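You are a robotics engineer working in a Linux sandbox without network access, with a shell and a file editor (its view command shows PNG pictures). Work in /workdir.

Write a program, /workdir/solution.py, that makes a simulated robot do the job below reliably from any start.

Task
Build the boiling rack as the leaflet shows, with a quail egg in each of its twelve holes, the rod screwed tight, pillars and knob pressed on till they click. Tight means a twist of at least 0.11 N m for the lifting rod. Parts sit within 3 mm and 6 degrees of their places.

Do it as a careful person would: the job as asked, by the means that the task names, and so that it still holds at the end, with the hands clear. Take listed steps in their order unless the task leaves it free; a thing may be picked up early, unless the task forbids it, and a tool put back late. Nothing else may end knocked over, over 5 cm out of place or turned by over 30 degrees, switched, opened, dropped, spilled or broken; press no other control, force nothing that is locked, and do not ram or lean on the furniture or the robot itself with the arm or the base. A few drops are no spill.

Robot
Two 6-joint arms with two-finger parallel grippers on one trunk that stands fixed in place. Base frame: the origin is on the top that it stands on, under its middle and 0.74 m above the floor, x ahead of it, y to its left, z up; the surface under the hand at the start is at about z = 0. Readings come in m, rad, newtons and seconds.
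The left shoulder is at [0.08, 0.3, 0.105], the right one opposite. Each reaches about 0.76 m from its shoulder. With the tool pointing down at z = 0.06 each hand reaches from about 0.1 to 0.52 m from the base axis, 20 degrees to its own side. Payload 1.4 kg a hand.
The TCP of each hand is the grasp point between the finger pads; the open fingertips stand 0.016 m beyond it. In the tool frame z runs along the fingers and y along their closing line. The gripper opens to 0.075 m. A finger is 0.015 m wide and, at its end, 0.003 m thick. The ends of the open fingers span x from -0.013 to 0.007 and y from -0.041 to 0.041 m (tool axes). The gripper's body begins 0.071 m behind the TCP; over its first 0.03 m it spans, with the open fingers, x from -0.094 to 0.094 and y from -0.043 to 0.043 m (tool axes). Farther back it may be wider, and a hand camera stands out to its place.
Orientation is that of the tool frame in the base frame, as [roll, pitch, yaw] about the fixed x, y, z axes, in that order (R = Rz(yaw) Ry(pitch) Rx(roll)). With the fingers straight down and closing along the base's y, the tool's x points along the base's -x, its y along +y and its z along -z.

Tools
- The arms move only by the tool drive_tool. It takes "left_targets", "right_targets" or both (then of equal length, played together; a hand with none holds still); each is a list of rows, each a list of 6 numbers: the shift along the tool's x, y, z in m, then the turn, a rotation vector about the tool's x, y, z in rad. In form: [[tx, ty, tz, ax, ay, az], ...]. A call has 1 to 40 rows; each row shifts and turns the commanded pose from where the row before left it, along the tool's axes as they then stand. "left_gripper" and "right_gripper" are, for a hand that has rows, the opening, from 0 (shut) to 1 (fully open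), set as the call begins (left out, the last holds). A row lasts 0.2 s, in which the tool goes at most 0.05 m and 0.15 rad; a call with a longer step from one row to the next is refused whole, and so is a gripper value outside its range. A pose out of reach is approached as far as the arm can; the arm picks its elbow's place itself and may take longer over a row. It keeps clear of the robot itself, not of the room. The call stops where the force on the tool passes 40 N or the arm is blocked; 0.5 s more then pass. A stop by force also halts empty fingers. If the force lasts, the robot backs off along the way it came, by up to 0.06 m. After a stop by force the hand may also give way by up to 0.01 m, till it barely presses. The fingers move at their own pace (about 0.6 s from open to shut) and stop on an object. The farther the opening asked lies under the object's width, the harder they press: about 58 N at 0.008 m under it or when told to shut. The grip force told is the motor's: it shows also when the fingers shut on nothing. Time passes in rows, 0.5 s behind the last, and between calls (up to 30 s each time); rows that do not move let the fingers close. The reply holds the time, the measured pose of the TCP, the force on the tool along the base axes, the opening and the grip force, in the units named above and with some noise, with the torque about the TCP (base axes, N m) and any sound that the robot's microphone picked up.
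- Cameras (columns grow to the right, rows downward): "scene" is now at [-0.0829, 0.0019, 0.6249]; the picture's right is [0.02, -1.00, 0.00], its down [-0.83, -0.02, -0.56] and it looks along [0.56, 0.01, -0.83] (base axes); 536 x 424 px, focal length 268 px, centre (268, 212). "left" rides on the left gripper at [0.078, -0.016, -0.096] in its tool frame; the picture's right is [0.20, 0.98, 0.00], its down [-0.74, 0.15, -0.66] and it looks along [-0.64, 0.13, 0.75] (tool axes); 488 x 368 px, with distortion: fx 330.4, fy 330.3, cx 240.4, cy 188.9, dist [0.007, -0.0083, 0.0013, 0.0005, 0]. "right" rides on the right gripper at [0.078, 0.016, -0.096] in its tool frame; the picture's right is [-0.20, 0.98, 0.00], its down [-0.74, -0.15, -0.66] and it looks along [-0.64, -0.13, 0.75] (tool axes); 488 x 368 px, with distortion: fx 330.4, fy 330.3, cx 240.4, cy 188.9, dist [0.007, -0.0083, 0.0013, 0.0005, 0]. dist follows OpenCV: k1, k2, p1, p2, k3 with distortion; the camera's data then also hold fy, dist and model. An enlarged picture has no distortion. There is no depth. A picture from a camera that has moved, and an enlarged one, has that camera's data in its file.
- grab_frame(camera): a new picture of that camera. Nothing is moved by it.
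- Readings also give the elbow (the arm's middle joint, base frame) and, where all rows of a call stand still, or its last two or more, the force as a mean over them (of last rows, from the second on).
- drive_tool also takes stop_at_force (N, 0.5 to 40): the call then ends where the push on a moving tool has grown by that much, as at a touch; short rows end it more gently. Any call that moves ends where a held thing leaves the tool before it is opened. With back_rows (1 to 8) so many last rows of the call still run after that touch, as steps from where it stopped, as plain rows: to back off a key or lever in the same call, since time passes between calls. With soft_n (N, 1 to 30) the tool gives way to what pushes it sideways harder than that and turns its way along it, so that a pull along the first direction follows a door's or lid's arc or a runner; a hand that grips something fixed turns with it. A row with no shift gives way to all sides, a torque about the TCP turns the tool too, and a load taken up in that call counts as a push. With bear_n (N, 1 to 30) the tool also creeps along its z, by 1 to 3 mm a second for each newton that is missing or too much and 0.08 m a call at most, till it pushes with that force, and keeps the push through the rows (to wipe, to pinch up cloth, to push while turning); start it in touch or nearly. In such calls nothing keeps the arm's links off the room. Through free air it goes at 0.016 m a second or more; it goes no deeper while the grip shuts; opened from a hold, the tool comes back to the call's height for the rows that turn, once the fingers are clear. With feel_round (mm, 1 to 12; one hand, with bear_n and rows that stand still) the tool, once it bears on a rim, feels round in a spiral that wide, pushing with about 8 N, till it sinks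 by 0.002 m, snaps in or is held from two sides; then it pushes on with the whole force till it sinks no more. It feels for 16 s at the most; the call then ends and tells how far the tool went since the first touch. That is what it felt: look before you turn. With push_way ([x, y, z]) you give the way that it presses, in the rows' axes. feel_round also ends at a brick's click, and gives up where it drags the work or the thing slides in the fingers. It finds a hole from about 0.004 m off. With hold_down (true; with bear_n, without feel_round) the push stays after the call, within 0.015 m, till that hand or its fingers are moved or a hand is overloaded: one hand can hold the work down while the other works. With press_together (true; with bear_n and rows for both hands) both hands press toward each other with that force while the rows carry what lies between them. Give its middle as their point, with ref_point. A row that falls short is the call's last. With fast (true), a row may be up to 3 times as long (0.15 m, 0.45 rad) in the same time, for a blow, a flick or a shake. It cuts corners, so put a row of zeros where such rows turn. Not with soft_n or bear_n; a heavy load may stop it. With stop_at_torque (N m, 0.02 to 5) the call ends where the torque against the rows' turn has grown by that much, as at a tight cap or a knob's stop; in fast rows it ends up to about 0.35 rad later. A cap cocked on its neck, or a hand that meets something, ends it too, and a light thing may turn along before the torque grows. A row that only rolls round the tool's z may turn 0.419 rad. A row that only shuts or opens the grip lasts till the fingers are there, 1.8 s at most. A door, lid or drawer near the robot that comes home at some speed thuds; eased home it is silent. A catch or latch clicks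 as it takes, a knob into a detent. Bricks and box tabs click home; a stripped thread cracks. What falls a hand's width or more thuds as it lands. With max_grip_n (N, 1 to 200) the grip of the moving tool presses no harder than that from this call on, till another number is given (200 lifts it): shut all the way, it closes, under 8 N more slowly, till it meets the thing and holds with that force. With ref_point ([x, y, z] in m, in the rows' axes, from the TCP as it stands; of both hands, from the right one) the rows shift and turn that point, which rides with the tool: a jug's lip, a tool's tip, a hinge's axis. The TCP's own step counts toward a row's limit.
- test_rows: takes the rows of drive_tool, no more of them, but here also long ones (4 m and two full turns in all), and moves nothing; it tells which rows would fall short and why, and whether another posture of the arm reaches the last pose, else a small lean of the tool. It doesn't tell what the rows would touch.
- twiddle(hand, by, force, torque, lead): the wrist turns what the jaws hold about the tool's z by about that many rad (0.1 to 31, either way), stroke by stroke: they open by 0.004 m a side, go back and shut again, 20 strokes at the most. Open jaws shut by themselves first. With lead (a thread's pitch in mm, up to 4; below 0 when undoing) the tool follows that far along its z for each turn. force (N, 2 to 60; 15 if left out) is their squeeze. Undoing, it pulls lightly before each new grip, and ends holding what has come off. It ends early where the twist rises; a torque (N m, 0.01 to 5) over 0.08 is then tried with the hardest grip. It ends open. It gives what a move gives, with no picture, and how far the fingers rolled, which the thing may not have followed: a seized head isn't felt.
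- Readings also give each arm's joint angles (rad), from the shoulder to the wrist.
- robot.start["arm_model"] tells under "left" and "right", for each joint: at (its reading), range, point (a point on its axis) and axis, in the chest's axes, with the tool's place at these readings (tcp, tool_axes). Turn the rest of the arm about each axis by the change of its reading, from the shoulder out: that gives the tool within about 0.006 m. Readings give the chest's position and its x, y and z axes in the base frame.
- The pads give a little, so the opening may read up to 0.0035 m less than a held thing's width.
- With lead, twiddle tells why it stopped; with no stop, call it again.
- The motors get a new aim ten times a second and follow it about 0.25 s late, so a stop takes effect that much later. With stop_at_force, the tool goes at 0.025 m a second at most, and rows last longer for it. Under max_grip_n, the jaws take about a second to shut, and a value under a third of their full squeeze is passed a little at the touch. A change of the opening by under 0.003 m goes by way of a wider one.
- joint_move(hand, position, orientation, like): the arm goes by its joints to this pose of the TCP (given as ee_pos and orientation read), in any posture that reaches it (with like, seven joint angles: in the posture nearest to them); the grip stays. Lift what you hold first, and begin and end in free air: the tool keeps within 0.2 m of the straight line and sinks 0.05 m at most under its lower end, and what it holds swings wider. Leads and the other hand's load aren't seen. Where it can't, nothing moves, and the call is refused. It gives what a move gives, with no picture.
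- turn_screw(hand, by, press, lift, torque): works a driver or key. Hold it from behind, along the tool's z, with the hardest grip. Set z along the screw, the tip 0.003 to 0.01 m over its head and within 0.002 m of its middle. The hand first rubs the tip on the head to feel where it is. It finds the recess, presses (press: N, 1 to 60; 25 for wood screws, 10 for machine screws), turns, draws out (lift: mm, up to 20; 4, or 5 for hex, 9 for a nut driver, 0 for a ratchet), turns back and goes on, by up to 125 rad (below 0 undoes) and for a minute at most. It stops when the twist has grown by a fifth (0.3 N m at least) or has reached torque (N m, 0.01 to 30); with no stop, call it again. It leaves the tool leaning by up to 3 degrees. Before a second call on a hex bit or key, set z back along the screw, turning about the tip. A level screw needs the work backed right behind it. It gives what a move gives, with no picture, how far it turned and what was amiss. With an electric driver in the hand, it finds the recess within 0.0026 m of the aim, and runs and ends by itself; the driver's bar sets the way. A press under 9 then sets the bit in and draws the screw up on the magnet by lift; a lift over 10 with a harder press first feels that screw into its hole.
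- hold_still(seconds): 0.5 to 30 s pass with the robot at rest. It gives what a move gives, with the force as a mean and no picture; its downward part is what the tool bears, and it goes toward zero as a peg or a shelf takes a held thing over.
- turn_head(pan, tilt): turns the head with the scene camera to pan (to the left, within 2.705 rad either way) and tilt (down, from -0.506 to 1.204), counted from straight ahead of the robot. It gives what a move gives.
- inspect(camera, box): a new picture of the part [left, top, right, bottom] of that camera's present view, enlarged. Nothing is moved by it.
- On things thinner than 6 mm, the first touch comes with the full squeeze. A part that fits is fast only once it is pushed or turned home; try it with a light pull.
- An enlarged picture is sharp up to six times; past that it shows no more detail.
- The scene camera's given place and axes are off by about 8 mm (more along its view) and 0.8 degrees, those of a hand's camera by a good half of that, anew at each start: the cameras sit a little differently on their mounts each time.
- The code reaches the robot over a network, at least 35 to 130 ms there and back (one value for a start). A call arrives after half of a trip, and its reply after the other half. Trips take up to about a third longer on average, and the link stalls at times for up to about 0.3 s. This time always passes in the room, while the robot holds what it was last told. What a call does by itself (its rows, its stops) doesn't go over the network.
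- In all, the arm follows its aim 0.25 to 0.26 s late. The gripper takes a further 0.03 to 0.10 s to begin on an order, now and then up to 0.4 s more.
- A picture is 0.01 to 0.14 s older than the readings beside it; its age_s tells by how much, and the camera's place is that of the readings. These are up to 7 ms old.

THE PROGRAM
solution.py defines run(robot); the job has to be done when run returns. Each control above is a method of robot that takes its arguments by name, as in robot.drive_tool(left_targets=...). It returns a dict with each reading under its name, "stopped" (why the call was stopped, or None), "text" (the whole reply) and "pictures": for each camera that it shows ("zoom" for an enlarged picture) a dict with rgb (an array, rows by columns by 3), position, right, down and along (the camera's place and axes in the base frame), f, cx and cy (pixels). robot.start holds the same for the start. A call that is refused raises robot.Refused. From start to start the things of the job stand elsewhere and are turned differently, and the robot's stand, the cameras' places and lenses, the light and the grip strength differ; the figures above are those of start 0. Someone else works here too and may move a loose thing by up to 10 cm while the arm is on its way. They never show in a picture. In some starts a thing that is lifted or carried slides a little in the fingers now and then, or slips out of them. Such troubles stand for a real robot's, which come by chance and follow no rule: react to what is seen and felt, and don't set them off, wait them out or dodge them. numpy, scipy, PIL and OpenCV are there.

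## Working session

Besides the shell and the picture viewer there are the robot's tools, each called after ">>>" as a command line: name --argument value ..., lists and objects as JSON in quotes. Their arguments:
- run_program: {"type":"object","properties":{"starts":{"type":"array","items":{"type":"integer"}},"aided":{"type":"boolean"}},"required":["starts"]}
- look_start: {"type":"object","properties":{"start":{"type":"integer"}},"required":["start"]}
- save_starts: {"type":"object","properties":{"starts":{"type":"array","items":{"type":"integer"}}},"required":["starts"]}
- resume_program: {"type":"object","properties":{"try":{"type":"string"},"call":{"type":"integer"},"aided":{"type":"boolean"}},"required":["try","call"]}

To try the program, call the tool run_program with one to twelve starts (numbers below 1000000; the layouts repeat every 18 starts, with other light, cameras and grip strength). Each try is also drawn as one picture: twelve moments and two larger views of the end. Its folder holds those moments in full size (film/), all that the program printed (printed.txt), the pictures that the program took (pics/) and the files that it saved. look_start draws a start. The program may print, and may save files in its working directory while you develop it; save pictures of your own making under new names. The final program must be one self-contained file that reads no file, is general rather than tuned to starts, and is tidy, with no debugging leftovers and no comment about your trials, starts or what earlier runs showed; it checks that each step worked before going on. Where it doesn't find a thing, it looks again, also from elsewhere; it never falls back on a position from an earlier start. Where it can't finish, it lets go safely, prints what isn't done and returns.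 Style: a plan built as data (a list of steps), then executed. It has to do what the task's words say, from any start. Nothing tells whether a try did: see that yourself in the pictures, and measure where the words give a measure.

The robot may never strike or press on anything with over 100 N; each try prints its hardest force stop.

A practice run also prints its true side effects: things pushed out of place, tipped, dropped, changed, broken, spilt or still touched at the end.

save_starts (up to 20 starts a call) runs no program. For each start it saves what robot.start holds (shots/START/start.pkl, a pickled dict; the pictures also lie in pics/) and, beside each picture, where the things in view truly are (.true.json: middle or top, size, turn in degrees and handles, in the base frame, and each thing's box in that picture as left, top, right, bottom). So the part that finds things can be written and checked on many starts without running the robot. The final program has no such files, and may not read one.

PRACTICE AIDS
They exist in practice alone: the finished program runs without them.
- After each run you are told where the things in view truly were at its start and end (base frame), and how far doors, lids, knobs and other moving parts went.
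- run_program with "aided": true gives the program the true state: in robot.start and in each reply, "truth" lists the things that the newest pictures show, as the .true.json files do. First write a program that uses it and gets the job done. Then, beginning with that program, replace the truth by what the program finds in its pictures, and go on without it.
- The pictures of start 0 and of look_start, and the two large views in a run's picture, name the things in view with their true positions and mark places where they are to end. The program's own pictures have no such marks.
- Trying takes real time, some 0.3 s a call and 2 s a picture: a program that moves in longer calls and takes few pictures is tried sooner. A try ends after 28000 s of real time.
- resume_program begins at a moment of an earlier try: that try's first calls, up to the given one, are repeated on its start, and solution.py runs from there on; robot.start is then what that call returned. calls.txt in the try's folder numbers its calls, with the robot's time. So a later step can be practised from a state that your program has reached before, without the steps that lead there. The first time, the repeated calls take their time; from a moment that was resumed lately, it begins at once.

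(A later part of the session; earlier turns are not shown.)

```bash
cd /workdir && cat src/40*
```

```text
# ---------------------------------------------------------------- the arms

JOINTS = [0, 1, 3, 4, 5, 6]
PARKED = np.array([-0.2, -0.45, 1.6, 1.4, 1.57, 0.0])
FRICTION = np.array([3, 8, 7, 4, 6, 4]) * 1e-3  # how far each joint stays short of its aim
SHIVER = np.array([ring(r, 2.1 * k, 1.2 * r * (-1) ** k) for k, r in enumerate(np.linspace(3 * MM, 0.6 * MM, 7))])
FULL_OPENING = 75 * MM
FINGERTIP = np.array([6.0, 0.0, 15.5]) * MM  # the corner that the hand's camera sees


def tool_pose(point, yaw, lean, pinch=(0, 0, 0)):
    """The tool with its camera facing along yaw, its fingers leaning that way, and pinch (tool frame) at point."""
    return pose(point, UP * yaw) @ pose(turn=[0, np.pi - lean, 0]) @ pose(-np.asarray(pinch, float))


class Arm:
    """One arm: its kinematics with the errors found by calibration, its camera and its moves."""

    def __init__(self, robot, name):
        self.robot, self.name, self.side = robot, name, 1 if name == "left" else -1
        model, chest = robot.start["arm_model"][name], np.array(robot.start["chest position"])
        self.home, self.limits = np.array(model["at"])[JOINTS], np.array(model["range"])[JOINTS]
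        self.points, self.axes = np.array(model["point"])[JOINTS] + chest, unit(np.array(model["axis"])[JOINTS])
        self.home_tool = pose(model["tcp"] + chest, rotvec(np.transpose(model["tool_axes"])))
        self.offsets, self.sag, self.shift, self.tip = np.zeros(6), np.zeros(6), np.zeros(3), np.zeros(3)
        self.reply, self.aim, self.opening = robot.start, self.home.copy(), FULL_OPENING
        self.mount = inv(self.told_pose()) @ self.lens().told
        self.load, self.sounds, self.darts = None, [], 0

    def read(self, what):
        return np.array(self.reply[f"{self.name}_{what}"])

    @property
    def joints(self):
        return self.read("joint angles")[JOINTS]

    @property
    def width(self):
        return float(self.read("width"))

    def told_pose(self):
        return pose(self.read("ee_pos"), Rotation.from_euler("xyz", self.read("orientation")).as_rotvec())

    def chain(self, q):
        """The tool's pose and the Jacobian of an arm without errors."""
        R, t, axes, points = np.eye(3), np.zeros(3), np.empty((6, 3)), np.empty((6, 3))
        for i, (axis, point) in enumerate(zip(self.axes, self.points)):
            axes[i], points[i] = R @ axis, R @ point + t
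            R = R @ rot(axis * (q[i] - self.home[i]))
            t = points[i] - R @ point
        T = np.eye(4)
        T[:3, :3], T[:3, 3] = R, t
        T = T @ self.home_tool
        return T, np.vstack([np.cross(axes, T[:3, 3] - points).T, axes.T])

    def bend(self, q):
        """How far the hand's weight bends each joint."""
        T, J = self.chain(q)
        return -self.sag * (J[2] + np.cross(J[3:].T, T[:3, :3] @ [-0.04, 0, -0.11])[:, 2])

    def pose_at(self, q):
        q = q + self.offsets
        T = self.chain(q + self.bend(q))[0]
        return moved(T, self.shift + T[:3, :3] @ self.tip)

    @property
    def T(self):
        return self.pose_at(self.joints)

    def jacobian(self, point):
        """How the joints shift and turn this point of the tool frame."""
        T, J = self.chain(self.joints + self.offsets)
        J[:3] += np.cross(J[3:].T, T[:3, :3] @ point).T
        return J

    def solve(self, goal, margin=0.05):
        """The joint readings that put the tool at goal, or None if it is out of reach."""
        goal = moved(goal, -self.shift - goal[:3, :3] @ self.tip)
        swing = heading(apply(goal, [-0.044, 0, -0.165]) - self.points[0])
        roll = heading(rot(-UP * (swing + np.pi / 2)) @ goal[:3, 1])
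        q = np.array([swing * self.axes[0, 2], 0.4, 1.5, 1.0, np.pi / 2, roll * np.sign(self.axes[5, 2])])
        for _ in range(16):
            T, J = self.chain(q)
            error = between(T, goal)
            if norm(error) < 2e-5:
                q = q - self.offsets - self.bend(q)
                return q if self.leeway(q) > margin else None
            step = J.T @ np.linalg.solve(J @ J.T + 1e-6 * np.eye(6), error)
            q = q + step * min(1, 0.6 / abs(step).max())
        return None

    def leeway(self, q):
        """The angle left before a joint meets its end."""
        both = np.array([q, q + self.offsets])
        return min((both - self.limits[:, 0]).min(), (self.limits[:, 1] - both).min())

    def solve_leaning(self, goal):
        """Like solve, but the tool may lean outward as far as it takes."""
        axis = unit(np.cross(goal[:3, 3] - self.points[0], UP))
        options = (self.solve(moved(goal, turn=axis * lean * DEG), 0.02) for lean in range(0, 50, 4))
        return next((q for q in options if q is not None), None)

    def reach(self, point):
        return norm((point - self.points[0])[:2])

    def cover(self, T=None):
        """A test for points that lie in the hand."""
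        into_tool, width = inv(self.T if T is None else T), self.width

        def inside(points):
            local = apply(into_tool, points)
            near = (norm(local, axis=-1) < 0.25) & (local[..., 0] < 0.01) & (local[..., 2] < 0.02)
            near[near] = hand_distance(local[near], width, self.side) < 1 * MM
            return near
        return inside

    def drive(self, path, stride=0.045, opening=None, **options):
        """Moves through these joint aims, with at least one row for each. Tells whether it got through."""
        rows, aim = [], self.aim
        for q in path:
            count = 1
            while True:
                poses = [self.chain(step)[0] for step in np.linspace(aim, q, count + 1)]
                steps = np.array([between(np.eye(4), inv(a) @ b) for a, b in zip(poses, poses[1:])])
                excess = max(norm(steps[:, :3], axis=1).max() / stride, norm(steps[:, 3:], axis=1).max() / 0.145)
                if excess <= 1:
                    break
                count = max(count + 1, int(count * excess))
            rows, aim = rows + steps.tolist(), np.array(q, float)
        if opening is not None:
            self.opening = float(np.clip(opening, 0, FULL_OPENING))
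            options[f"{self.name}_gripper"] = self.opening / FULL_OPENING
        for first in range(0, len(rows), 40):
            self.note(self.robot.drive_tool(**{f"{self.name}_targets": rows[first:first + 40]}, **options))
            if self.reply["stopped"] or "out of reach" in self.reply["text"]:
                self.aim = self.joints
                return False
        self.aim = aim
        return True

    def note(self, reply):
        self.reply = reply
        self.sounds += [str(reply["heard"])] if reply.get("heard") else []

    def heard(self, *words):
        return any(word in sound for sound in self.sounds for word in words)

    def relax(self):
        """Ends all pushing."""
        self.drive([self.joints])

    def rest(self, rows=1, **options):
        self.drive([self.aim] * rows, **options)

    def line(self, goal, start=None):
        """Joint aims along the straight line to goal."""
        start = self.pose_at(self.aim) if start is None else start
        change = between(start, goal)
        count = int(max(norm(change[:3]) / 0.015, norm(change[3:]) / 0.14)) + 1
        path = [self.solve(moved(start, *np.split(change * part, 2)), 0.005) for part in np.arange(1, count + 1) / count]
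        if any(q is None for q in path):
            raise Trouble(f"the {self.name} hand can't reach along its way")
        return path

    @property
    def slop(self):
        """How far the aim must lie under the tool before it sinks."""
        return abs(self.chain(self.joints)[1][2]) @ FRICTION

    @property
    def lag(self):
        """How far the aim lies under the tool."""
        return (self.T - self.pose_at(self.aim))[2, 3]

    def glide(self, goal, stride=0.012, **options):
        """Goes straight to goal, aiming as much beyond it as the joints will trail."""
        path = self.line(goal, self.T)
        return self.drive(path + FRICTION * np.tanh((path[-1] - self.joints) / (2 * FRICTION)), stride, **options)

    def step(self, shift, detours=(), **options):
        """Shifts the aim, by way of these offsets from its new place."""
        goal = moved(self.pose_at(self.aim), shift)
        return self.drive([self.line(moved(goal, d), goal)[-1] for d in [*detours, np.zeros(3)]], 0.012, **options)

    def nudge(self, shift):
        """A fine shift. To break the joints' friction, the aim darts past its place or circles in on it."""
        self.darts = 0 if norm(shift[:2]) > 1.6 * MM or self.darts > 2 else self.darts + 1
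        if self.darts:
            self.step(0.7 * shift, [2 * MM * unit(shift)])
        else:
            goal = moved(self.T, shift)
            self.drive([self.line(moved(goal, d), goal)[-1] for d in [*SHIVER, np.zeros(3)]])
            self.aim += 0.6 * (self.joints - self.aim)  # the robot's own aim drifts; here it shows

    def lens(self, T=None):
        """A view that tells how the hand's camera projects from the pose T."""
        return View(self.name, self.robot.start["pictures"][self.name], T)

    def look(self, point=None, radius=0.0):
        """A picture from the hand's camera; with a point, an enlarged one of its surroundings."""
        if point is None:
            return grab(self.robot, self.name, self.T @ self.mount)
        return enlarge(self.robot, self.lens(self.T @ self.mount), point, radius)

    def calibrate(self, sightings, pictures):
        """Fits the arm's errors to (joint readings, true camera pose) pairs. Returns the misfit of each."""
        self.mount = moved(self.mount, FINGERTIP - [0, 0.75 * MM * self.side, 0] - self.fingertips(pictures))
        mount = self.mount
        spread = np.r_[[0.05] * 6, [1e-4, 0.03, 0.05, 0.08, 0.08, 1e-4], [0.015] * 3, [0.01] * 3, [0.002] * 3]
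        usual = np.r_[np.zeros(9), 0.1, 0.1, np.zeros(10)]
        play = np.array([2.2, 0.9, 0.9, 1.0, 1.6, 1.3]) * 1e-3
        whiten = []
        for q, _ in sightings:
            J = self.chain(q)[1] * play
            whiten.append(inv(np.linalg.cholesky(J @ J.T + np.diag(np.repeat([0.4 * MM, 0.08 * DEG], 3) ** 2))))

        def misfit(scaled):
            self.offsets, self.sag, self.shift, turn, self.tip = np.split(usual + scaled * spread, [6, 12, 15, 18])
            self.mount = pose(FINGERTIP, turn) @ pose(-FINGERTIP) @ mount
            return np.array([W @ between(self.pose_at(q), camera @ inv(self.mount))
                             for W, (q, camera) in zip(whiten, sightings)])

        best = least_squares(lambda x: np.r_[misfit(x).ravel(), x], np.zeros(21), loss="soft_l1", f_scale=2.5).x
        return norm(misfit(best), axis=1)

    def fingertips(self, views):
        """Where the open fingers' tips show in the tool frame. The median of the views blurs all else away."""
        view = self.lens(self.mount)
        image = np.percentile([v.smooth[..., 0] for v in views], 60, axis=0).astype(np.float32)
        spread = np.outer([-1, 1], [0, FULL_OPENING / 2 + 1 * MM, 0])
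        tips = []
        for expected in view.project(FINGERTIP + spread):
            pixels = expected + grid(55, 0.25, (1, 0), (0, 1))
            patch = sample(image, pixels)
            dark = patch < (np.percentile(patch, 1) + np.percentile(patch, 55)) / 2
            _, labels = cv2.connectedComponents(dark.astype(np.uint8))
            finger = pixels[labels == np.bincount(labels[-1][dark[-1]]).argmax()]
            outward = unit(np.diff(view.project(FINGERTIP + spread), axis=0)[0])[::-1] * [1, -1]
            extent = finger @ outward
            end = finger[extent > extent.max() - 2.5].mean(0)
            tips.append(end + outward * (extent.max() - end @ outward))
        return least_squares(lambda tip: (view.project(tip + spread) - tips).ravel(), FINGERTIP).x
```

```bash
cd /workdir && cat src/50* src/60*
```

```text
# ---------------------------------------------------------------- the things on the table

class Thing:
    """A part at the pose T. Once it has a carrier (a plate or an arm), it moves with that."""

    def __init__(self, shape, T):
        self.shape, self.carrier, self.local, self.speckles, self.taken_from = shape, None, T, None, T

    @property
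    def T(self):
        return self.carrier.T @ self.local if self.carrier else self.local

    @T.setter
    def T(self, T):
        self.local = inv(self.carrier.T) @ T if self.carrier else T

    def attach(self, carrier):
        T, self.carrier = self.T, carrier
        self.T = T

    @property
    def fallen(self):
        return bool(tilt(self.T) > 1)

    @property
    def in_cup(self):
        return self.shape is EGG and not self.carrier and not self.fallen

    @property
    def middle(self):
        return apply(self.T, UP * self.shape.height / 2)

    def cloud(self):
        return apply(self.T, self.shape.cloud)

    def cover(self, margin=0.5 * MM):
        into_thing, middle = inv(self.T), self.middle
        extent = norm(self.cloud() - middle, axis=1).max() + margin

        def inside(points):
            near = abs(points[..., 0] - middle[0]) < extent
            near[near] = self.shape.contains(apply(into_thing, points[near]), margin)
            return near
        return inside


def find_plates(robot, wide):
    """The base and the upper tier as the head camera sees them, by their shapes."""
    found = {}
    for guess in plate_guesses(wide, pose([0.35, 0, 0.01]), 0.55, count=4):
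        view = enlarge(robot, wide, guess[:3, 3], 0.09)
        guess = plate_guesses(view, guess, 0.02, (0.96, 1, 1.04))[0]
        fit = Fit([view], BASE, guess, slack(0.03, 0.03, 0.05, 0.1), reach=4 * MM)
        fit = Fit([view], BASE, fit.T, slack(0.03, 0.03, 0.05, 0.1))
        if fit.share < 0.6:
            continue
        turns = [fit.T, fit.T @ pose(turn=UP * 60 * DEG)]
        if Fit([view], HUB, fit.T, slack(0.3 * MM)).share > 0.4:
            fits = [Fit([view], TIER, T, slack(0.03, 0.03, 0.05, 0.1)) for T in turns]
            found.setdefault(TIER, max(fits, key=lambda f: f.count).T)
        else:
            pegs = [sum(Outline(view, PEG, T @ pose(place)).score(T @ pose(place), np.zeros((1, 3)))[0]
                        for place in PEG_PLACES) for T in turns]
            found.setdefault(BASE, turns[np.argmax(pegs)])
        if len(found) == 2:
            break
    return found


def spot(view, shape, lie, least):
    """(score, pose) wherever the view shows the outline of the shape, in the pose lie but for a level shift."""
    middle = apply(lie, UP * shape.height / 2)
    pad, (width, height) = view.size[1] // 2, view.size
    maps = np.pad(view.edge_maps, ((0, 0), (pad, pad), (pad, pad)))
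    score = np.zeros((height, width), np.float32)
    for rows in np.array_split(np.arange(height), height // 60):
        for columns in np.array_split(np.arange(width), width // 60):
            centre = np.array([columns.mean(), rows.mean()])
            T = moved(lie, view.on_level(centre, middle[2]) - middle)
            if norm(T[:3, 3] - view.eye) > 1.2:
                continue
            outline = Outline(view, shape, T, spacing=2)
            offsets = np.round(outline.pixels(T) - centre).astype(int).clip(-pad, pad) + pad + [columns[0], rows[0]]
            total = sum(maps[d, y:y + len(rows), x:x + len(columns)] for d, (x, y) in zip(outline.directions(T), offsets))
            score[rows[0]:rows[-1] + 1, columns[0]:columns[-1] + 1] = total / max(len(offsets), 20)
    peaks = np.argwhere((score > least) & (score == cv2.dilate(score, np.ones((11, 11)))))
    return [(score[y, x], moved(lie, view.on_level([x, y], middle[2]) - middle)) for y, x in peaks]


def looks_like(view, shape, T):
    """Whether the colours on and around a thing at T suit this shape."""
    red, green, blue = np.percentile(sample(view.smooth, view.project(apply(T, ring(
        0.6 * shape.radius, around(16), 0.75 * shape.height)))), 65, axis=0)
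    ground = view.project(ring(shape.radius + 9 * MM, around(24)) + T[:3, 3])
    if shape is EGG:
        return 0.75 * red < green and blue < (view.wood_blueness + 0.38) * red and red > 70
    on_wood = sample(view.wood, ground).mean() > 0.3
    return on_wood and ((green < 0.5 * red) if shape is KNOB else (green > 0.55 * red and red > 45))


def lying(shape, bearing):
    """The pose of a part that has fallen over toward this bearing."""
    return pose(UP * shape.radius, UP * bearing) @ pose(turn=[0, np.pi / 2, 0])


class Room:
    """What is known of the table: the parts, and the places where something else may stand."""
    BEARINGS = np.arange(-100, 101) * DEG
    WANTED = {EGG: 12, KNOB: 1, ROD: 1, PILLAR: 3}

    def __init__(self, robot):
        self.robot = robot
        self.arms = [Arm(robot, "left"), Arm(robot, "right")]
        self.things, self.base, self.tier = [], None, None
        self.wide, self.wood, self.horizon, self.clutter = None, 0, None, None

    def look(self, point, radius):
        return enlarge(self.robot, self.wide, point, radius)

    def all_of(self, shape):
        return [thing for thing in self.things if thing.shape is shape]

    def loose(self, shape):
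        return [thing for thing in self.all_of(shape) if not thing.carrier]

    def mounted(self):
        return [thing for thing in self.things if thing.carrier and thing.carrier is self.base]

    def vacant(self, seat):
        return all(norm((thing.local - seat)[:3, 3]) > 0.012 for thing in self.mounted())

    @property
    def top_plate(self):
        return self.tier if self.tier in self.mounted() else self.base

    def nearer_arm(self, point):
        return min(self.arms, key=lambda arm: arm.reach(point))

    def missing(self):
        return [shape for shape, count in self.WANTED.items() if len(self.all_of(shape)) < count]

    def near(self, point, radius, but=()):
        return [t for t in self.things if t not in but and norm((t.middle - point)[:2]) < radius + t.shape.radius]

    def covers(self, point, but=()):
        """Tests for all that may hide something at this point."""
        cups = [Thing(CUP, egg.T) for egg in self.near(point, 0.06) if egg.in_cup]
        return [thing.cover() for thing in self.near(point, 0.13, but) + cups] + [arm.cover() for arm in self.arms]

    def level(self):
        """Finds both plates, and sets the head camera's pose right by the base, which stands level."""
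        wide = grab(self.robot, "scene")
        plates = find_plates(self.robot, wide)
        if len(plates) < 2:
            raise Trouble("the rack's two plates aren't both in sight")
        correction = levelled(plates[BASE], BASE_TOP) @ inv(plates[BASE])
        self.wide, wide.T = wide, correction @ wide.T
        self.base = Thing(BASE, correction @ plates[BASE])
        self.tier = Thing(TIER, levelled(correction @ plates[TIER], Plate.thickness))
        self.things = [self.base, self.tier]

    def fit_plate(self, plate, T):
        """The pose of a plate near T, by the head camera."""
        view, covers = self.look(T[:3, 3], 0.085), self.covers(T[:3, 3], but=[plate])
        guess = Fit([view], plate.shape, T, slack(0.01, 0.3 * MM, 0.003, 0.05), covers, 5 * MM).T
        fit = Fit([view], plate.shape, guess, slack(0.01, 2 * MM, 0.01, 0.05), covers, 1.5 * MM)
        dbg("head sees", plate.shape.name, fit.share, fit.count, between(T, fit.T) * [1e3, 1e3, 1e3, 57.3, 57.3, 57.3])
        if fit.share < 0.35 or fit.count < 60:
            raise Trouble(f"the head camera doesn't find the {plate.shape.name}")
        return fit.T

    def map_table(self):
        """Notes how far the bare table is seen to reach, and where unknown things stand on it."""
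        self.wide = wide = grab(self.robot, "scene", self.wide.T)
        _, labels, stats, _ = cv2.connectedComponentsWithStats(
            cv2.morphologyEx(wide.wood, cv2.MORPH_OPEN, np.ones((5, 5))).astype(np.uint8))
        self.wood = np.maximum(self.wood, labels == 1 + np.argmax(stats[1:, cv2.CC_STAT_AREA])).astype(np.float32)
        spans = np.arange(0.1, 1.2, 0.004)
        rays = wide.eye * [1, 1, 0] + ring(spans, self.BEARINGS[:, None])
        self.horizon = median_filter(((sample(self.wood, wide.project(rays)) > 0.5) * spans).max(1), 5)

    def beyond(self, points):
        """How far points lie past the end of the bare table, where a leaflet or a wall begins."""
        offset = np.moveaxis(points - self.wide.eye, -1, 0)
        return np.hypot(*offset[:2]) - np.interp(heading(offset), self.BEARINGS, self.horizon)

    def map_clutter(self):
        ground = self.wide.ground()
        unknown = (self.wood < 0.5) & (self.beyond(ground) < -0.01)
        for thing in self.things:
            shadow = self.wide.on_level(self.wide.project(thing.middle), 0.0)
            unknown &= norm(ground - shadow, axis=-1) > max(thing.shape.radius + 0.02, 1.5 * thing.middle[2] + 0.04)
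        self.clutter = cv2.GaussianBlur(unknown.astype(np.float32), (0, 0), 5)

    def risk(self, points):
        """A measure for how far these points stray among things that were not measured."""
        low = np.clip((0.17 - points[:, 2]) / 0.04, 0, 1)
        past = np.maximum(self.beyond(points) + 0.015 - 0.1 * points[:, 2], 0)
        return past.max() / 0.01 + 2 * (low * sample(self.clutter, self.wide.project(points))).max()

    def tiles(self, view):
        """Enlarged pictures that together show what the view has of the table within the arms' reach."""
        ground = view.ground()
        size = view.size * min(view.focal[0] / view.eye[2] / 1500, 0.6)
        reach = np.min([norm(ground - arm.points[0], axis=-1) for arm in self.arms], 0)
        todo = (view.wood > 0.5) & (self.beyond(ground) < 0) & (reach < 0.66) & (ground[..., 0] > 0.03)
        corners = np.vstack([np.argwhere(todo)[:, ::-1], view.size // 2])
        low, high = np.clip([corners.min(0) - [0, 0.2 * size[1]], corners.max(0) - size], 0, view.size - size)
        xs, ys = (np.linspace(a, b, int(abs(b - a) / (0.8 * s)) + 2).astype(int) for a, b, s in zip(low, high, size))
        return [zoom(self.robot, view, np.array([x, y]), size) for x in xs for y in ys
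                if todo[y:y + int(size[1]), x:x + int(size[0])].mean() > 0.04]

    def search(self, view):
        """Looks the view over for the parts that aren't known yet: standing ones first, then fallen ones."""
        tiles = self.tiles(view) if self.missing() else []
        for shape in self.missing():
            self.confirm(view, tiles, shape, [pose(UP * {EGG: EGG_IN_CUP, ROD: BOARD_TOP}.get(shape, 0))])
        tiles = [tile.reduced(0.5) for tile in tiles]
        for shape in self.missing():
            bearings = around({PILLAR: 36, ROD: 72}.get(shape, 12))
            self.confirm(view, tiles, shape, [lying(shape, bearing) for bearing in bearings])

    def confirm(self, wide, tiles, shape, lies):
        """Takes a closer look at each place where the shape seems to lie so, and notes those where it does."""
        least = {EGG: 0.3, KNOB: 0.25}.get(shape, 0.2)
        seen = [(score, T) for view in tiles for lie in lies for score, T in spot(view, shape, lie, least)
                if self.beyond(T[:3, 3]) < 0.012 and looks_like(view, shape, T)]
        fresh = [T for T in distinct(seen, 0.015) if self.unclaimed(Thing(shape, T))]
        wanted, found = self.WANTED[shape] - len(self.all_of(shape)), []
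        for T in fresh[:wanted + 6]:
            thing = Thing(shape, T)
            view = enlarge(self.robot, wide, thing.middle, 0.7 * shape.height)
            covers = self.covers(thing.middle) + [Thing(CUP, T).cover()] * thing.in_cup
            fit = locate(view, shape, T, 5 * MM, slack(5 * MM, spin=0.13 * thing.fallen), covers)
            dbg("candidate", shape.name, "fallen" * thing.fallen, fit.T[:3, 3] * 1000, "score", max(s for s, U in seen if U is T), "share", fit.share, fit.count, "agree", fit.agreement())
            if fit.share > (0.5 if shape is EGG else 0.62) and fit.count > 30 and fit.agreement() > 0.28:
                found.append((fit.share + fit.agreement(), fit.T))
            if len(distinct([pair for pair in found if pair[0] > 1.15], 0.02)) >= wanted:
                break
        for T in distinct(found, 0.01):
            if shape in self.missing() and self.unclaimed(Thing(shape, T)):
                self.things.append(Thing(shape, T))

    def unclaimed(self, thing):
        """Whether no known thing is at this one's place."""
        return not any(other.cover(0.5 * thing.shape.radius)(thing.middle[None])[0] or isinstance(other.shape, Plate)
                       for other in self.near(thing.middle, thing.shape.radius if thing.fallen else 0.9 * thing.shape.radius))

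    def bare_spots(self):
        """Places on the table with nothing near them."""
        spots = grid(0.5, 0.025).reshape(-1, 3) + [0.65, 0, 0]
        around_each = self.wide.project(spots[:, None] + np.vstack([ring(r, around(12)) for r in (0.015, 0.03, 0.045)]))
        bare = (sample(self.wide.wood, around_each).min(1) > 0.5) & self.wide.shows(around_each).all(1)
        return spots[bare & (cKDTree(self.obstacles()[:, :2]).query(spots[:, :2])[0] > 0.055)]

    def obstacles(self, but=()):
        """Points on all that is known to stand on the table."""
        clouds = [thing.cloud() for thing in self.things if thing not in but]
        return np.vstack(clouds + [apply(egg.T, CUP.cloud) for egg in self.things if egg.in_cup])


# ---------------------------------------------------------------- getting about

HAND_CORNERS = np.array([[x, side * y, z] for side in (-1, 1) for x, y, z in [
    (6, 25, 16), (-38, 35, -20), (-97, 45, -55), (-90, 45, -95), (8, 45, -65), (-80, 25, -170), (45, 25, -105),
    (100, 35, -92), (110, 30, -115)]]) * MM


def clearance(arm, T, width, cloud):
    """How near the hand at T comes to the cloud's points, to the table or to the robot's own posts."""
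    corners = apply(T, HAND_CORNERS[HAND_CORNERS[:, 2] < 0])
    posts = arm.points[0] * [[1, 1, 0], [1, -1, 0], [0.3, 0, 0]] + np.outer([0.14, 0.14, 1], UP)
    offsets = np.maximum(corners[:, None] - posts, [-np.inf, -np.inf, 0])
    gap = min(corners[:, 2].min(), norm(offsets, axis=-1).min() - 0.055)
    near = cloud[norm(cloud - T[:3, 3], axis=1) < 0.24]
    return hand_distance(apply(inv(T), near), width, arm.side).min(initial=gap)


def travel(room, arm, q, opening=None):
    """Takes the arm to these joint readings by the shortest way that clears everything."""
    cloud = room.obstacles(but=[arm.load])
    tree = cKDTree(cloud)
    carried = apply(arm.load.local, arm.load.shape.cloud) if arm.load else np.zeros((1, 3))
    width = max(arm.width, opening or 0)

    def trouble_at(joints):
        T = arm.pose_at(joints)
        gap = min(clearance(arm, T, width, cloud), tree.query(apply(T, carried))[0].min())
        return gap, room.risk(apply(T, np.vstack([HAND_CORNERS, carried[::15]]))), T[:3, 3]

    def via(joints, height, reach):
        T = arm.pose_at(joints)
        inward = (arm.points[0] - T[:3, 3]) * [1, 1, 0] * max(1 - reach / arm.reach(T[:3, 3]), 0)
        return arm.solve_leaning(moved(T, inward + UP * max(height - T[2, 3], 0)))

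    ends, options = [trouble_at(arm.aim), trouble_at(q)], []
    for height, reach in [(0, 1)] + [(h, r) for h in (0.1, 0.14, 0.18, 0.22, 0.27) for r in (1, 0.4, 0.32)]:
        path = [via(arm.aim, height, 1), via(arm.aim, height, reach), via(q, height, reach), via(q, height, 1)]
        path = [arm.aim] + [p for p in path if p is not None] + [q]
        path = [a for a, b in zip(path, path[1:]) if abs(a - b).max() > 0.01] + [q]
        cost = 0.0
        for a, b in zip(path, path[1:]):
            for joints in np.linspace(a, b, int(abs(a - b).max() / 0.06) + 2)[1:]:
                gap, risk, at = trouble_at(joints)
                wanted = min(0.025, *(end_gap + 0.15 * norm((at - end_at)[:2]) for end_gap, _, end_at in ends))
                cost = max(cost, (wanted - gap) / 0.003, risk - max(end[1] for end in ends))
        options.append((cost, path))
        if cost < 0.7:
            break
    cost, path = min(options, key=lambda option: option[0])
    dbg("travel", arm.name, "option", len(options), "cost", cost) if cost > 0.7 else None
    if not arm.drive(path[1:] or path, opening=opening):
        raise Trouble(f"the {arm.name} arm was stopped on its way")


def park(room, arm):
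    if abs(arm.aim - PARKED).max() > 0.05:
        travel(room, arm, PARKED)


def sight_plate(room, arm, plate, view, rough=False):
    """Sets the pose of the hand camera's view right by the plate's holes. Tells whether it could."""
    covers = room.covers(plate.middle, but=[plate])
    guess = plate.T
    if rough:
        guess = plate_guesses(view, guess, 0.07, (0.9, 0.95, 1, 1.05, 1.1))[0]
        guess = Fit([view], plate.shape, guess, slack(0.03, 0.03, 0.12, 0.12), covers, 6 * MM).T
    guess = Fit([view], plate.shape, guess, slack(0.01, 0.01, 0.03, 0.03), covers, 5 * MM).T
    fit = Fit([view], plate.shape, guess, slack(0.01, 0.01, 0.03, 0.03), covers, 1.5 * MM)
    dbg("sight", plate.shape.name, "share", fit.share, fit.count, between(plate.T, fit.T) * [1e3, 1e3, 1e3, 57.3, 57.3, 57.3]) if rough or fit.share < 0.8 else None
    if fit.share < 0.5 or fit.count < 60:
        return False
    view.T = plate.T @ inv(fit.T) @ view.T
    return True


def viewpoints(room, arm, count):
    """Postures, as unlike each other as may be, in which the hand's camera sees a plate from a safe height."""
    cloud, chance, found = room.obstacles(), np.random.default_rng(0), []
    for plate in [room.base, room.base, room.tier] * 250:
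        yaw = heading(plate.middle - arm.points[0]) + chance.uniform(-1.6, 1.6)
        T = tool_pose([0, 0, 0], yaw, chance.uniform(-0.1, 0.6)) @ pose(turn=[chance.uniform(-0.3, 0.3), 0, 0])
        ahead = np.array([chance.uniform(-0.2, 0.2), chance.uniform(-0.25, -0.15), 1]) * chance.uniform(0.2, 0.3)
        T = moved(T, plate.middle - apply(T @ arm.mount, ahead))
        if T[2, 3] > 0.085 and room.risk(apply(T, HAND_CORNERS)) < 0.3 and clearance(arm, T, FULL_OPENING, cloud) > 0.05:
            q = arm.solve(T, 0.1)
            found += [] if q is None else [(q, plate)]
    chosen = found[:1]
    while len(chosen) < min(count, len(found)):
        chosen.append(max(found, key=lambda f: min(norm((f[0] - c[0]) * [2, 2, 1.5, 1, 2, 0.6]) for c in chosen)))
    dbg("viewpoints", arm.name, len(found))
    return sorted(chosen, key=lambda c: c[0][5])


def calibrate(room, arm):
    """Finds the arm's errors from where its camera truly is, by the plates, in several postures."""
    sightings, views = [], []
    for q, plate in viewpoints(room, arm, 10):
        travel(room, arm, q, FULL_OPENING)
        arm.rest()
        views.append(arm.look())
        if sight_plate(room, arm, plate, views[-1], rough=True):
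            sightings.append((arm.joints, views[-1].T))
    park(room, arm)
    if len(sightings) < 6:
        raise Trouble(f"the {arm.name} hand's camera doesn't find the plates")
    misfit = arm.calibrate(sightings, views)
    dbg("calibrated", arm.name, "misfit", misfit, "off", arm.offsets / DEG, "sag", arm.sag, "shift", arm.shift / MM, "mount", arm.mount[:3, 3] / MM)
```

```bash
cd /workdir && cat src/70*
```

```text
# ---------------------------------------------------------------- picking up and carrying

class Grip:
    """How a kind of part is handled. Lengths are given in mm.

    height: where it is pinched, over its foot; depth: that point on the tool's z; gap: the air on each side
    between the open fingers; mouth: how high over its seat it first touches; play: how far off it may be there.
    """

    def __init__(self, height, depth, width, gap, force, mouth, play):
        self.height, self.pinch, self.width, self.force = height * MM, UP * depth * MM, width * MM, force
        self.opening, self.mouth, self.play = (width + 2 * gap) * MM, mouth * MM, play * MM
        self.rise = max(mouth + 10, 22) * MM

    def tool(self, T, yaw, lean):
        return T @ tool_pose(UP * self.height, yaw, lean, self.pinch)


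GRIPS = {
    PILLAR: Grip(35, 11.5, 14, 8, 200, 10, 0.8),
    EGG: Grip(19, 9.5, 27, 5, 9, 1, 1.0),
    TIER: Grip(10.5, 9, 24, 8, 200, 10, 1.0),
    ROD: Grip(78, 10, 24, 9, 200, 66, 0.8),
    KNOB: Grip(18.5, 7, 32, 7, 200, 10, 0.8),
}
YAWS = around(24)
LEANS = np.array([0, 6, 12, -8, 18, 24, -16, 30, 36, 42, 48]) * DEG
LEANS_WHEN_FALLEN = np.array([-90, 90, -75, 75, -65, -60, -56, -52, 56, 52, 48, 44, -105, 105]) * DEG
LIFT = 22 * MM  # frees a part from its cup or peg

Carry = namedtuple("Carry", "cost thing arm yaw lean goal", defaults=[None] * 5)


def posture_costs(room, arm, thing, T, lean, rise):
    """For each of YAWS, counted about the thing's axis: how awkward it is to hold it at T so, with this lean."""
    grip, cloud = GRIPS[thing.shape], room.obstacles(but=[thing])
    offset = cloud - apply(T, UP * grip.height)
    cloud = cloud[(offset[:, 2] > -5 * MM) | (norm(offset[:, :2], axis=1) > 0.05)]
    costs = np.full(len(YAWS), np.inf)
    for i, yaw in enumerate(YAWS):
        poses = [moved(grip.tool(T, yaw, lean), UP * rise * part) for part in (1, 0.5, 0)]
        aside = abs(wrapped(heading(poses[0][:, 1]) - np.pi / 2 - heading(T[:3, 3] - arm.points[0])))
        slant = np.pi - tilt(poses[0])
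        high = arm.solve(poses[0]) if aside < 2 and abs(poses[0][2, 1]) < 0.2 and slant < 1.15 else None
        low = None if high is None else arm.solve(poses[-1])
        if low is not None:
            gap = min(clearance(arm, tool, grip.opening, cloud) for tool in poses)
            leeway = min(arm.leeway(high), arm.leeway(low), (low[2] - 0.3) / 3)
            costs[i] = ((max(0.012 - gap, 0) / 0.0035) ** 2 + room.risk(apply(poses[-1], HAND_CORNERS)) + 1.5 * slant
                        + 12 * max(0.14 - leeway, 0) + 0.2 * aside ** 2 + 2 * arm.reach(T[:3, 3]))
    return costs


def plan_carry(room, thing, goals, rise):
    """The best way to carry a thing to one of the goals."""
    best = Carry(np.inf)
    turns = np.subtract.outer(range(len(YAWS)), range(len(YAWS)))
    barred = np.where((turns % (len(YAWS) // 3) > 0) & (thing.shape is TIER), np.inf, 0)
    for lean in LEANS_WHEN_FALLEN if thing.fallen else LEANS:
        for arm in room.arms:
            least = 2 * min(arm.reach(goal[:3, 3]) for goal in goals) + 1.5 * abs(lean) * (not thing.fallen)
            if least + 2 * arm.reach(thing.middle) > best.cost:
                continue
            taking = posture_costs(room, arm, thing, thing.T, lean, LIFT)
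            for goal in goals if taking.min() + least < best.cost else []:
                total = (barred + posture_costs(room, arm, thing, goal, lean, rise)).min(1) + taking
                if total.min() < best.cost:
                    best = Carry(total.min(), thing, arm, YAWS[total.argmin()], lean, goal)
    dbg("plan", thing.shape.name, thing.middle, best.cost, *([best.arm.name, np.array([best.yaw, best.lean]) / DEG, best.goal[:3, 3]] if best.arm else []))
    return best


def plan_route(room, thing, goal):
    """The next carry on a thing's way to goal. A part that can't go straight there gets a new grip on the table."""
    direct = plan_carry(room, thing, [goal], GRIPS[thing.shape].rise)
    if direct.cost < 5 or thing.shape is TIER:
        return direct
    giver, taker = room.nearer_arm(thing.middle), room.nearer_arm(goal[:3, 3])
    spots = distinct([(-(giver.reach(spot) - 0.28) ** 2 - (taker.reach(spot) - 0.28) ** 2, pose(spot))
                      for spot in room.bare_spots()], 0.05)[:6]
    options = [(direct.cost, direct)]
    if spots and thing.shape in (PILLAR, KNOB):
        stand = plan_carry(room, thing, spots, LIFT)
        onward = plan_carry(room, Thing(thing.shape, stand.goal), [goal], LIFT) if stand.arm else stand
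        options.append((stand.cost + onward.cost, stand))
    if spots and thing.fallen:
        inward = [heading(taker.points[0] - spot[:3, 3]) for spot in spots]
        lay = plan_carry(room, thing, [spot @ lying(thing.shape, bearing + turn) for spot, bearing in
                                       zip(spots[:3], inward) for turn in (-1.4, 1.4)], LIFT)
        options.append((lay.cost + 12, lay))
    return min(options, key=lambda option: option[0])[1]


def see(room, arm, thing, T, span, tip=0.0):
    """The pose of a thing near T, as the hand's camera sees it. tip is how far it may be expected to tilt."""
    shape, middle = thing.shape, Thing(thing.shape, T).middle
    view = arm.look() if shape is TIER else arm.look(middle, max(0.42 * shape.height, shape.radius) + span + 4 * MM)
    covers = room.covers(middle, but=[thing])
    if shape is TIER:
        T = plate_guesses(view, T, 0.02)[0] if span > 10 * MM else T
        T = Fit([view], shape, T, slack(0.01, 0.01, 0.05, 0.1), covers, 4 * MM).T
        fit = Fit([view], shape, T, slack(0.01, 0.01, 0.05, 0.1), covers, 1 * MM)
    else:
        fit = locate(view, shape, T, span, slack(span, span, tip * (shape is not EGG), 0.09 * (tilt(T) > 1)), covers)
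    dbg("see", shape.name, "share", fit.share, fit.count, "agree", fit.agreement(), "off", between(T, fit.T) * [1e3, 1e3, 1e3, 57.3, 57.3, 57.3], "pinch", apply(inv(arm.T) @ fit.T, UP * GRIPS[shape].height) / MM)
    if fit.share < 0.4 or fit.count < 25:
        raise Trouble(f"the {shape.name} isn't where it should be")
    if shape is EGG and thing.speckles:
        T, agreement = thing.speckles.match(view, fit.T)
        T, agreement = thing.speckles.match(view, Fit([view], EGG, T, slack(span, span), covers, 0.6 * MM).T)
        dbg("speckles", tilt(T) / DEG, agreement)
        return T if agreement > 0.5 else fit.T
    if shape is EGG and span < 5 * MM:
        thing.speckles = Speckles(view, fit.T)
    return fit.T


def close_in(room, arm, thing, seen, tolerance):
    """Centres the open fingers on a thing that was seen at this pose. Returns its pose as last seen."""
    grip = GRIPS[thing.shape]
    for tries in range(12):
        seen = see(room, arm, thing, seen, 4 * MM)
        shift = apply(seen, UP * grip.height) - apply(arm.T, grip.pinch)
        dbg("pick error", shift @ arm.T[:3, :3] / MM)
        if np.all(abs(shift @ arm.T[:3, :3]) < np.array(tolerance) * MM * (1 + tries / 10)):
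            return seen
        arm.nudge(shift)
    raise Trouble(f"the fingers can't be centred on the {thing.shape.name}")


def grasp(room, arm, thing, seen, tolerance):
    thing.T = close_in(room, arm, thing, seen, tolerance)
    arm.rest(4, opening=0, max_grip_n=GRIPS[thing.shape].force)
    dbg("gripped", arm.width / MM, arm.read("finger_force"))
    arm.load = thing
    thing.attach(arm)


def approach(room, arm, thing, yaw, lean):
    """Brings the open fingers round a thing, after a look at it from above. Returns its pose as seen."""
    grip = GRIPS[thing.shape]
    for other in room.arms:
        if other is not arm:
            park(room, other)
    above = UP * (0.018 if thing.shape is ROD else thing.shape.height - grip.height + 0.03)
    q = arm.solve_leaning(moved(grip.tool(thing.T, yaw, lean), above))
    if q is None:
        raise Trouble(f"the {thing.shape.name} is out of reach")
    travel(room, arm, q, grip.opening + 0.015)
    seen = see(room, arm, thing, thing.T, 14 * MM)
    arm.glide(grip.tool(seen, yaw, lean), opening=grip.opening)
    return seen


def pick(room, arm, thing, yaw, lean):
    thing.speckles = None
    seen = approach(room, arm, thing, yaw, lean)
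    grasp(room, arm, thing, seen, (1.5, 0.6 if thing.shape is EGG else 0.9, 1.3))
    arm.glide(moved(arm.T, UP * LIFT))
    see_load(room, arm)


def holds(arm):
    return arm.load is not None and arm.width > GRIPS[arm.load.shape].width - 7 * MM


def see_load(room, arm):
    """Measures how the held part sits in the fingers."""
    if not holds(arm):
        raise Trouble(f"the {arm.load.shape.name} isn't in the hand")
    arm.load.T = see(room, arm, arm.load, arm.load.T, 4 * MM, 0.02)


def carry(room, arm, goal, rise):
    """Takes the held part to this height over goal."""
    thing = arm.load
    up = thing.local[:3, 2]
    lean, yaw = np.arctan2(-up[0], -up[2]), heading(thing.local[1]) - np.pi / 2
    costs = posture_costs(room, arm, thing, goal @ pose(turn=UP * yaw), lean, rise)
    every = len(YAWS) // 3 if thing.shape is TIER else 1
    for turn in YAWS[::every][np.argsort(costs[::every])][:np.sum(costs[::every] < 14)]:
        q = arm.solve(moved(goal @ pose(turn=UP * turn), UP * rise) @ inv(thing.local), 0.02)
        if q is not None:
            travel(room, arm, q)
            return see_load(room, arm)
    raise Trouble(f"the {thing.shape.name} can't be brought to its place as it is held")


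def release(arm, carrier=None):
    thing, arm.load = arm.load, None
    thing.attach(carrier)
    arm.rest(3, opening=GRIPS[thing.shape].opening)


def draw_back(arm, rise):
    path = [arm.solve_leaning(moved(arm.T, UP * rise * part)) for part in (0.3, 0.6, 1)]
    arm.drive([q for q in path if q is not None], 0.015)


def set_down(room, arm, goal):
    """Sets the held part on the table."""
    thing = arm.load
    carry(room, arm, goal, LIFT)
    righted = moved(thing.T, goal[:3, 3] - thing.T[:3, 3], np.cross(thing.T[:3, 2], goal[:3, 2]))
    arm.glide(moved(righted, -UP * 3 * MM) @ inv(thing.local), 0.006)
    release(arm)
    thing.T = moved(goal, (thing.T[:3, 3] - goal[:3, 3]) * [1, 1, 0])
    draw_back(arm, 0.04)


# ---------------------------------------------------------------- fitting parts to the rack

def track_rack(room, arm, rough=False):
    """Notes where the rack stands, by the hand's camera. Returns the motion that sets the hand's pose right."""
    view = arm.look()
    told, before = view.T, room.base.T
    if not sight_plate(room, arm, room.top_plate, view, rough):
        raise Trouble("the rack isn't where it was")
    room.base.T = levelled(told @ inv(view.T) @ before, BASE_TOP)
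    return room.base.T @ inv(before) @ view.T @ inv(told)


def off_seat(room, arm, seat):
    """The shift and turn that would take the held part to its seat, a pose in the base's frame."""
    thing = arm.load
    if not holds(arm):
        raise Trouble(f"the {thing.shape.name} isn't in the hand")
    T = room.fit_plate(thing, thing.T) if thing.shape is TIER else track_rack(room, arm) @ thing.T
    goal = room.base.T @ seat
    spin = wrapped(3 * (heading(goal[:, 0]) - heading(T[:, 0]))) / 3 * (thing.shape is TIER)
    return goal[:3, 3] - T[:3, 3], np.cross(T[:3, 2], UP) + UP * spin


def line_up(room, arm, seat):
    """Brings the held part upright and just over the mouth of its seat. Returns the air that is left."""
    thing, grip = arm.load, GRIPS[arm.load.shape]
    for tries in range(20):
        shift, turn = off_seat(room, arm, seat)
        aside, air, ease = norm(shift[:2]), -shift[2] - grip.mouth, 1 + tries / 15
        dbg("line up", shift[:2] / MM, "air", air / MM, "turn", turn / DEG)
        straight = norm(turn) < (0.7 if thing.shape is TIER else 1.6) * DEG * ease
        if straight and aside < grip.play * ease and air < 5 * MM:
            return air
        shift[2] = np.clip(air, 2 * MM + min(aside / 2, 2 * MM), 4 * MM) - air
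        if not straight or norm(shift) > 5 * MM:
            arm.glide(moved(thing.T, shift, turn) @ inv(thing.local))
        else:
            arm.nudge(shift)
    raise Trouble(f"the {thing.shape.name} can't be lined up")


def set_in(room, arm, seat):
    """Sets the held part into the mouth of its seat, shaking it a little. Returns how far it has yet to sink."""
    grip = GRIPS[arm.load.shape]
    inside = max(grip.mouth - 3 * MM, 1.2 * MM)
    for attempt in range(5):
        depth = line_up(room, arm, seat) + arm.slop + 1.5 * MM
        arm.step(arm.T[:3, 3] - arm.pose_at(arm.aim)[:3, 3] - UP * depth, [UP * 3 * MM, *(0.7 * SHIVER)])
        for _ in range(3):
            shift, turn = off_seat(room, arm, seat)
            dbg("set in", shift / MM, "turn", turn / DEG, "lag", arm.lag / MM, "slop", arm.slop / MM)
            if -shift[2] < inside:
                return -shift[2]
            arm.step(shift * [1, 1, 0] - UP * 2.5 * MM, (0.8 + 0.15 * attempt) * SHIVER)
        arm.glide(moved(arm.T, UP * 6 * MM))
        see_load(room, arm)
    raise Trouble(f"the {arm.load.shape.name} doesn't go into its place")


def leave(room, arm, seat):
    """Lets go of a part that sits in its seat."""
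    thing = arm.load
    release(arm, room.base)
    thing.local = seat


def press_on(room, arm, seat):
    """Presses the held part home till it clicks."""
    arm.sounds = []
    for push in [set_in(room, arm, seat)] + [5 * MM] * 9:
        if arm.heard("snap", "click"):
            break
        arm.step(-UP * push, 0.3 * SHIVER[3:])
        dbg("press", arm.read("ft_force"), arm.lag / MM)
    arm.relax()
    if not arm.heard("snap", "click"):
        raise Trouble(f"the {arm.load.shape.name} doesn't click")
    dbg("PRESSED", *[x * 1000 for x in off_seat(room, arm, seat)])
    leave(room, arm, seat)
    draw_back(arm, 0.035)


def lay_egg(room, arm, seat):
    """Stands the held egg in its hole, and sets it right again if it leans when let go."""
    egg = arm.load
    for tries in range(4):
        set_in(room, arm, seat)
        release(arm, room.base)
        seen, egg.local = egg.T, seat
        seen = see(room, arm, egg, seen, 4 * MM)
        dbg("EGG LEFT", tilt(seen) / DEG, dbg_truth(room, egg.middle, "fresh"))
        if tilt(seen) < (3.8 + 0.4 * tries) * DEG or tries == 3:
            return draw_back(arm, 0.035)
        grasp(room, arm, egg, seen, (2, 1.5, 2))
        arm.glide(moved(arm.T, UP * 6 * MM))
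        see_load(room, arm)


def lay_tier(room, arm, seat):
    """Lowers the held tier over the pillars' pins."""
    left = set_in(room, arm, seat)
    for _ in range(4):
        arm.step(-UP * max(left, 2 * MM), 0.5 * SHIVER)
        shift, turn = off_seat(room, arm, seat)
        left = -shift[2]
        dbg("TIER", shift / MM, turn / DEG)
        if left < 1.5 * MM and norm(turn[:2]) < 1.2 * DEG:
            leave(room, arm, seat)
            return draw_back(arm, 0.03)
    raise Trouble("the upper tier doesn't sink onto the pillars")


def set_rod(room, arm, seat):
    """Slides the held rod down through the hub, onto the stud."""
    left = set_in(room, arm, seat)
    for _ in range(14):
        arm.step(-UP * np.clip(left - THREAD, 3 * MM, 10 * MM), 0.3 * SHIVER)
        left = -off_seat(room, arm, seat)[0][2]
        dbg("rod left", left / MM, "lag", arm.lag / MM, "slop", arm.slop / MM)
        if left < THREAD + 1.2 * MM:
            arm.relax()
            release(arm, room.base)
            return arm.rest(opening=0.06)
        if arm.lag > arm.slop + 18 * MM:
            break
    arm.glide(moved(arm.T, UP * (GRIPS[ROD].rise - left)), 0.006)
    raise Trouble("the rod sticks on its way down")


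# ---------------------------------------------------------------- screwing the rod tight

def plan_stroke(room, rod):
    """The longest clockwise stroke on the rod: the arm, its yaw at the start, its lean and the angle."""
    best = (0,)
    for lean in LEANS:
        for arm in room.arms:
            easy = posture_costs(room, arm, rod, moved(rod.T, -UP * 4 * MM), lean, 12 * MM) < 3.5 + 1.5 * abs(lean)
            for first in range(len(YAWS)):
                steps = np.argmin(np.roll(easy, -first - 1)[::-1]) - 1
                merit = steps * (1 - abs(lean)) * (1 - arm.reach(rod.middle))
                if merit > best[0]:
                    best = merit, arm, YAWS[first], lean, steps * YAWS[1]
    if not best[0]:
        raise Trouble("no hand can turn the rod")
    dbg("stroke", best[1].name, np.array(best[2:]) / DEG)
    return best[1:]


def swing(arm, start, centre, angles, **options):
    """Swings the tool from the pose start through these angles, round the upright through centre."""
    path = [arm.solve(turned_about(centre, angle) @ start, 0.005) for angle in angles]
    if any(q is None for q in path):
        raise Trouble(f"the {arm.name} hand can't reach round the rod")
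    return arm.drive(path, **options)


def twist(arm):
    """The torque against a clockwise turn about the upright, from the wrist's last joint."""
    return arm.read("torque") @ arm.T[:3, 2] / arm.T[2, 2]


def stroke(room, arm, span, twists):
    """Turns the held rod by span, bearing down on it. Tells whether it got tight.

    The last part of the thread goes in short turns. The rod is tight once the twist has grown well past
    what the task asks and the whole rack begins to follow, which takes more than that.
    """
    centre, start = arm.load.middle, moved(arm.T, -UP * (arm.slop + 4 * MM))
    left = -off_seat(room, arm, pose())[0][2]
    angles = -np.linspace(0, span, round(span / (7.5 * DEG)) + 1)
    free = 1 + int(np.sum(-angles[1:] < (left - 0.3 * MM) / PITCH * 2 * np.pi))
    if not swing(arm, start, centre, angles[:free], **({"stop_at_torque": 0.25} if free > 1 else {})):
        return False
    twists += [twist(arm)] * (free > 2)
    dbg("STROKE left", left / MM, "free", free, "twist", twist(arm), "force", arm.read("ft_force"))
    for angle in angles[free:]:
        before = room.base.T
        swing(arm, start, centre, [angle])
        track_rack(room, arm, rough=True)
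        follows = between(before, room.base.T)[5] < -2 * DEG
        growth = twist(arm) - np.median(twists)
        dbg("fine", angle / DEG, "twist", twist(arm), "growth", growth, "rack", between(before, room.base.T)[5] / DEG, "lag", arm.lag / MM)
        if follows and (growth > 1.3 * TIGHT or arm.lag > arm.slop + 16 * MM) or growth > 3.5 * TIGHT:
            return True
        start = moved(start, -UP * 5 * MM * follows)
    return False


def screw_tight(room):
    rod, grip = room.all_of(ROD)[0], GRIPS[ROD]
    rod.T = pose(rod.T[:3, 3])
    arm, yaw, lean, span = plan_stroke(room, rod)
    seen, twists = approach(room, arm, rod, yaw, lean), [0.1]
    for _ in range(int(2 * THREAD / PITCH * 2 * np.pi / span)):
        grasp(room, arm, rod, seen, (2, 1.3, 2.5))
        tight = stroke(room, arm, span, twists)
        arm.relax()
        release(arm, room.base)
        if tight:
            collar = apply(track_rack(room, arm) @ see(room, arm, rod, pose(rod.T[:3, 3]), 4 * MM), UP * grip.height)
            rod.T = levelled(pose(collar), BASE_TOP)
            dbg("TIGHT", rod.local[:3, 3] / MM, arm.sounds)
            return arm.rest(opening=0.06)
        seen = pose(apply(rod.T, UP * grip.height) - UP * grip.height)
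        start = grip.tool(seen, yaw, lean)
        back = wrapped(heading(arm.T[:, 1]) - heading(start[:, 1]) + span / 2) - span / 2
        swing(arm, start, seen[:3, 3], np.linspace(back, 0, int(abs(back) / 0.14) + 2)[1:])
    raise Trouble("the rod doesn't get tight")
```

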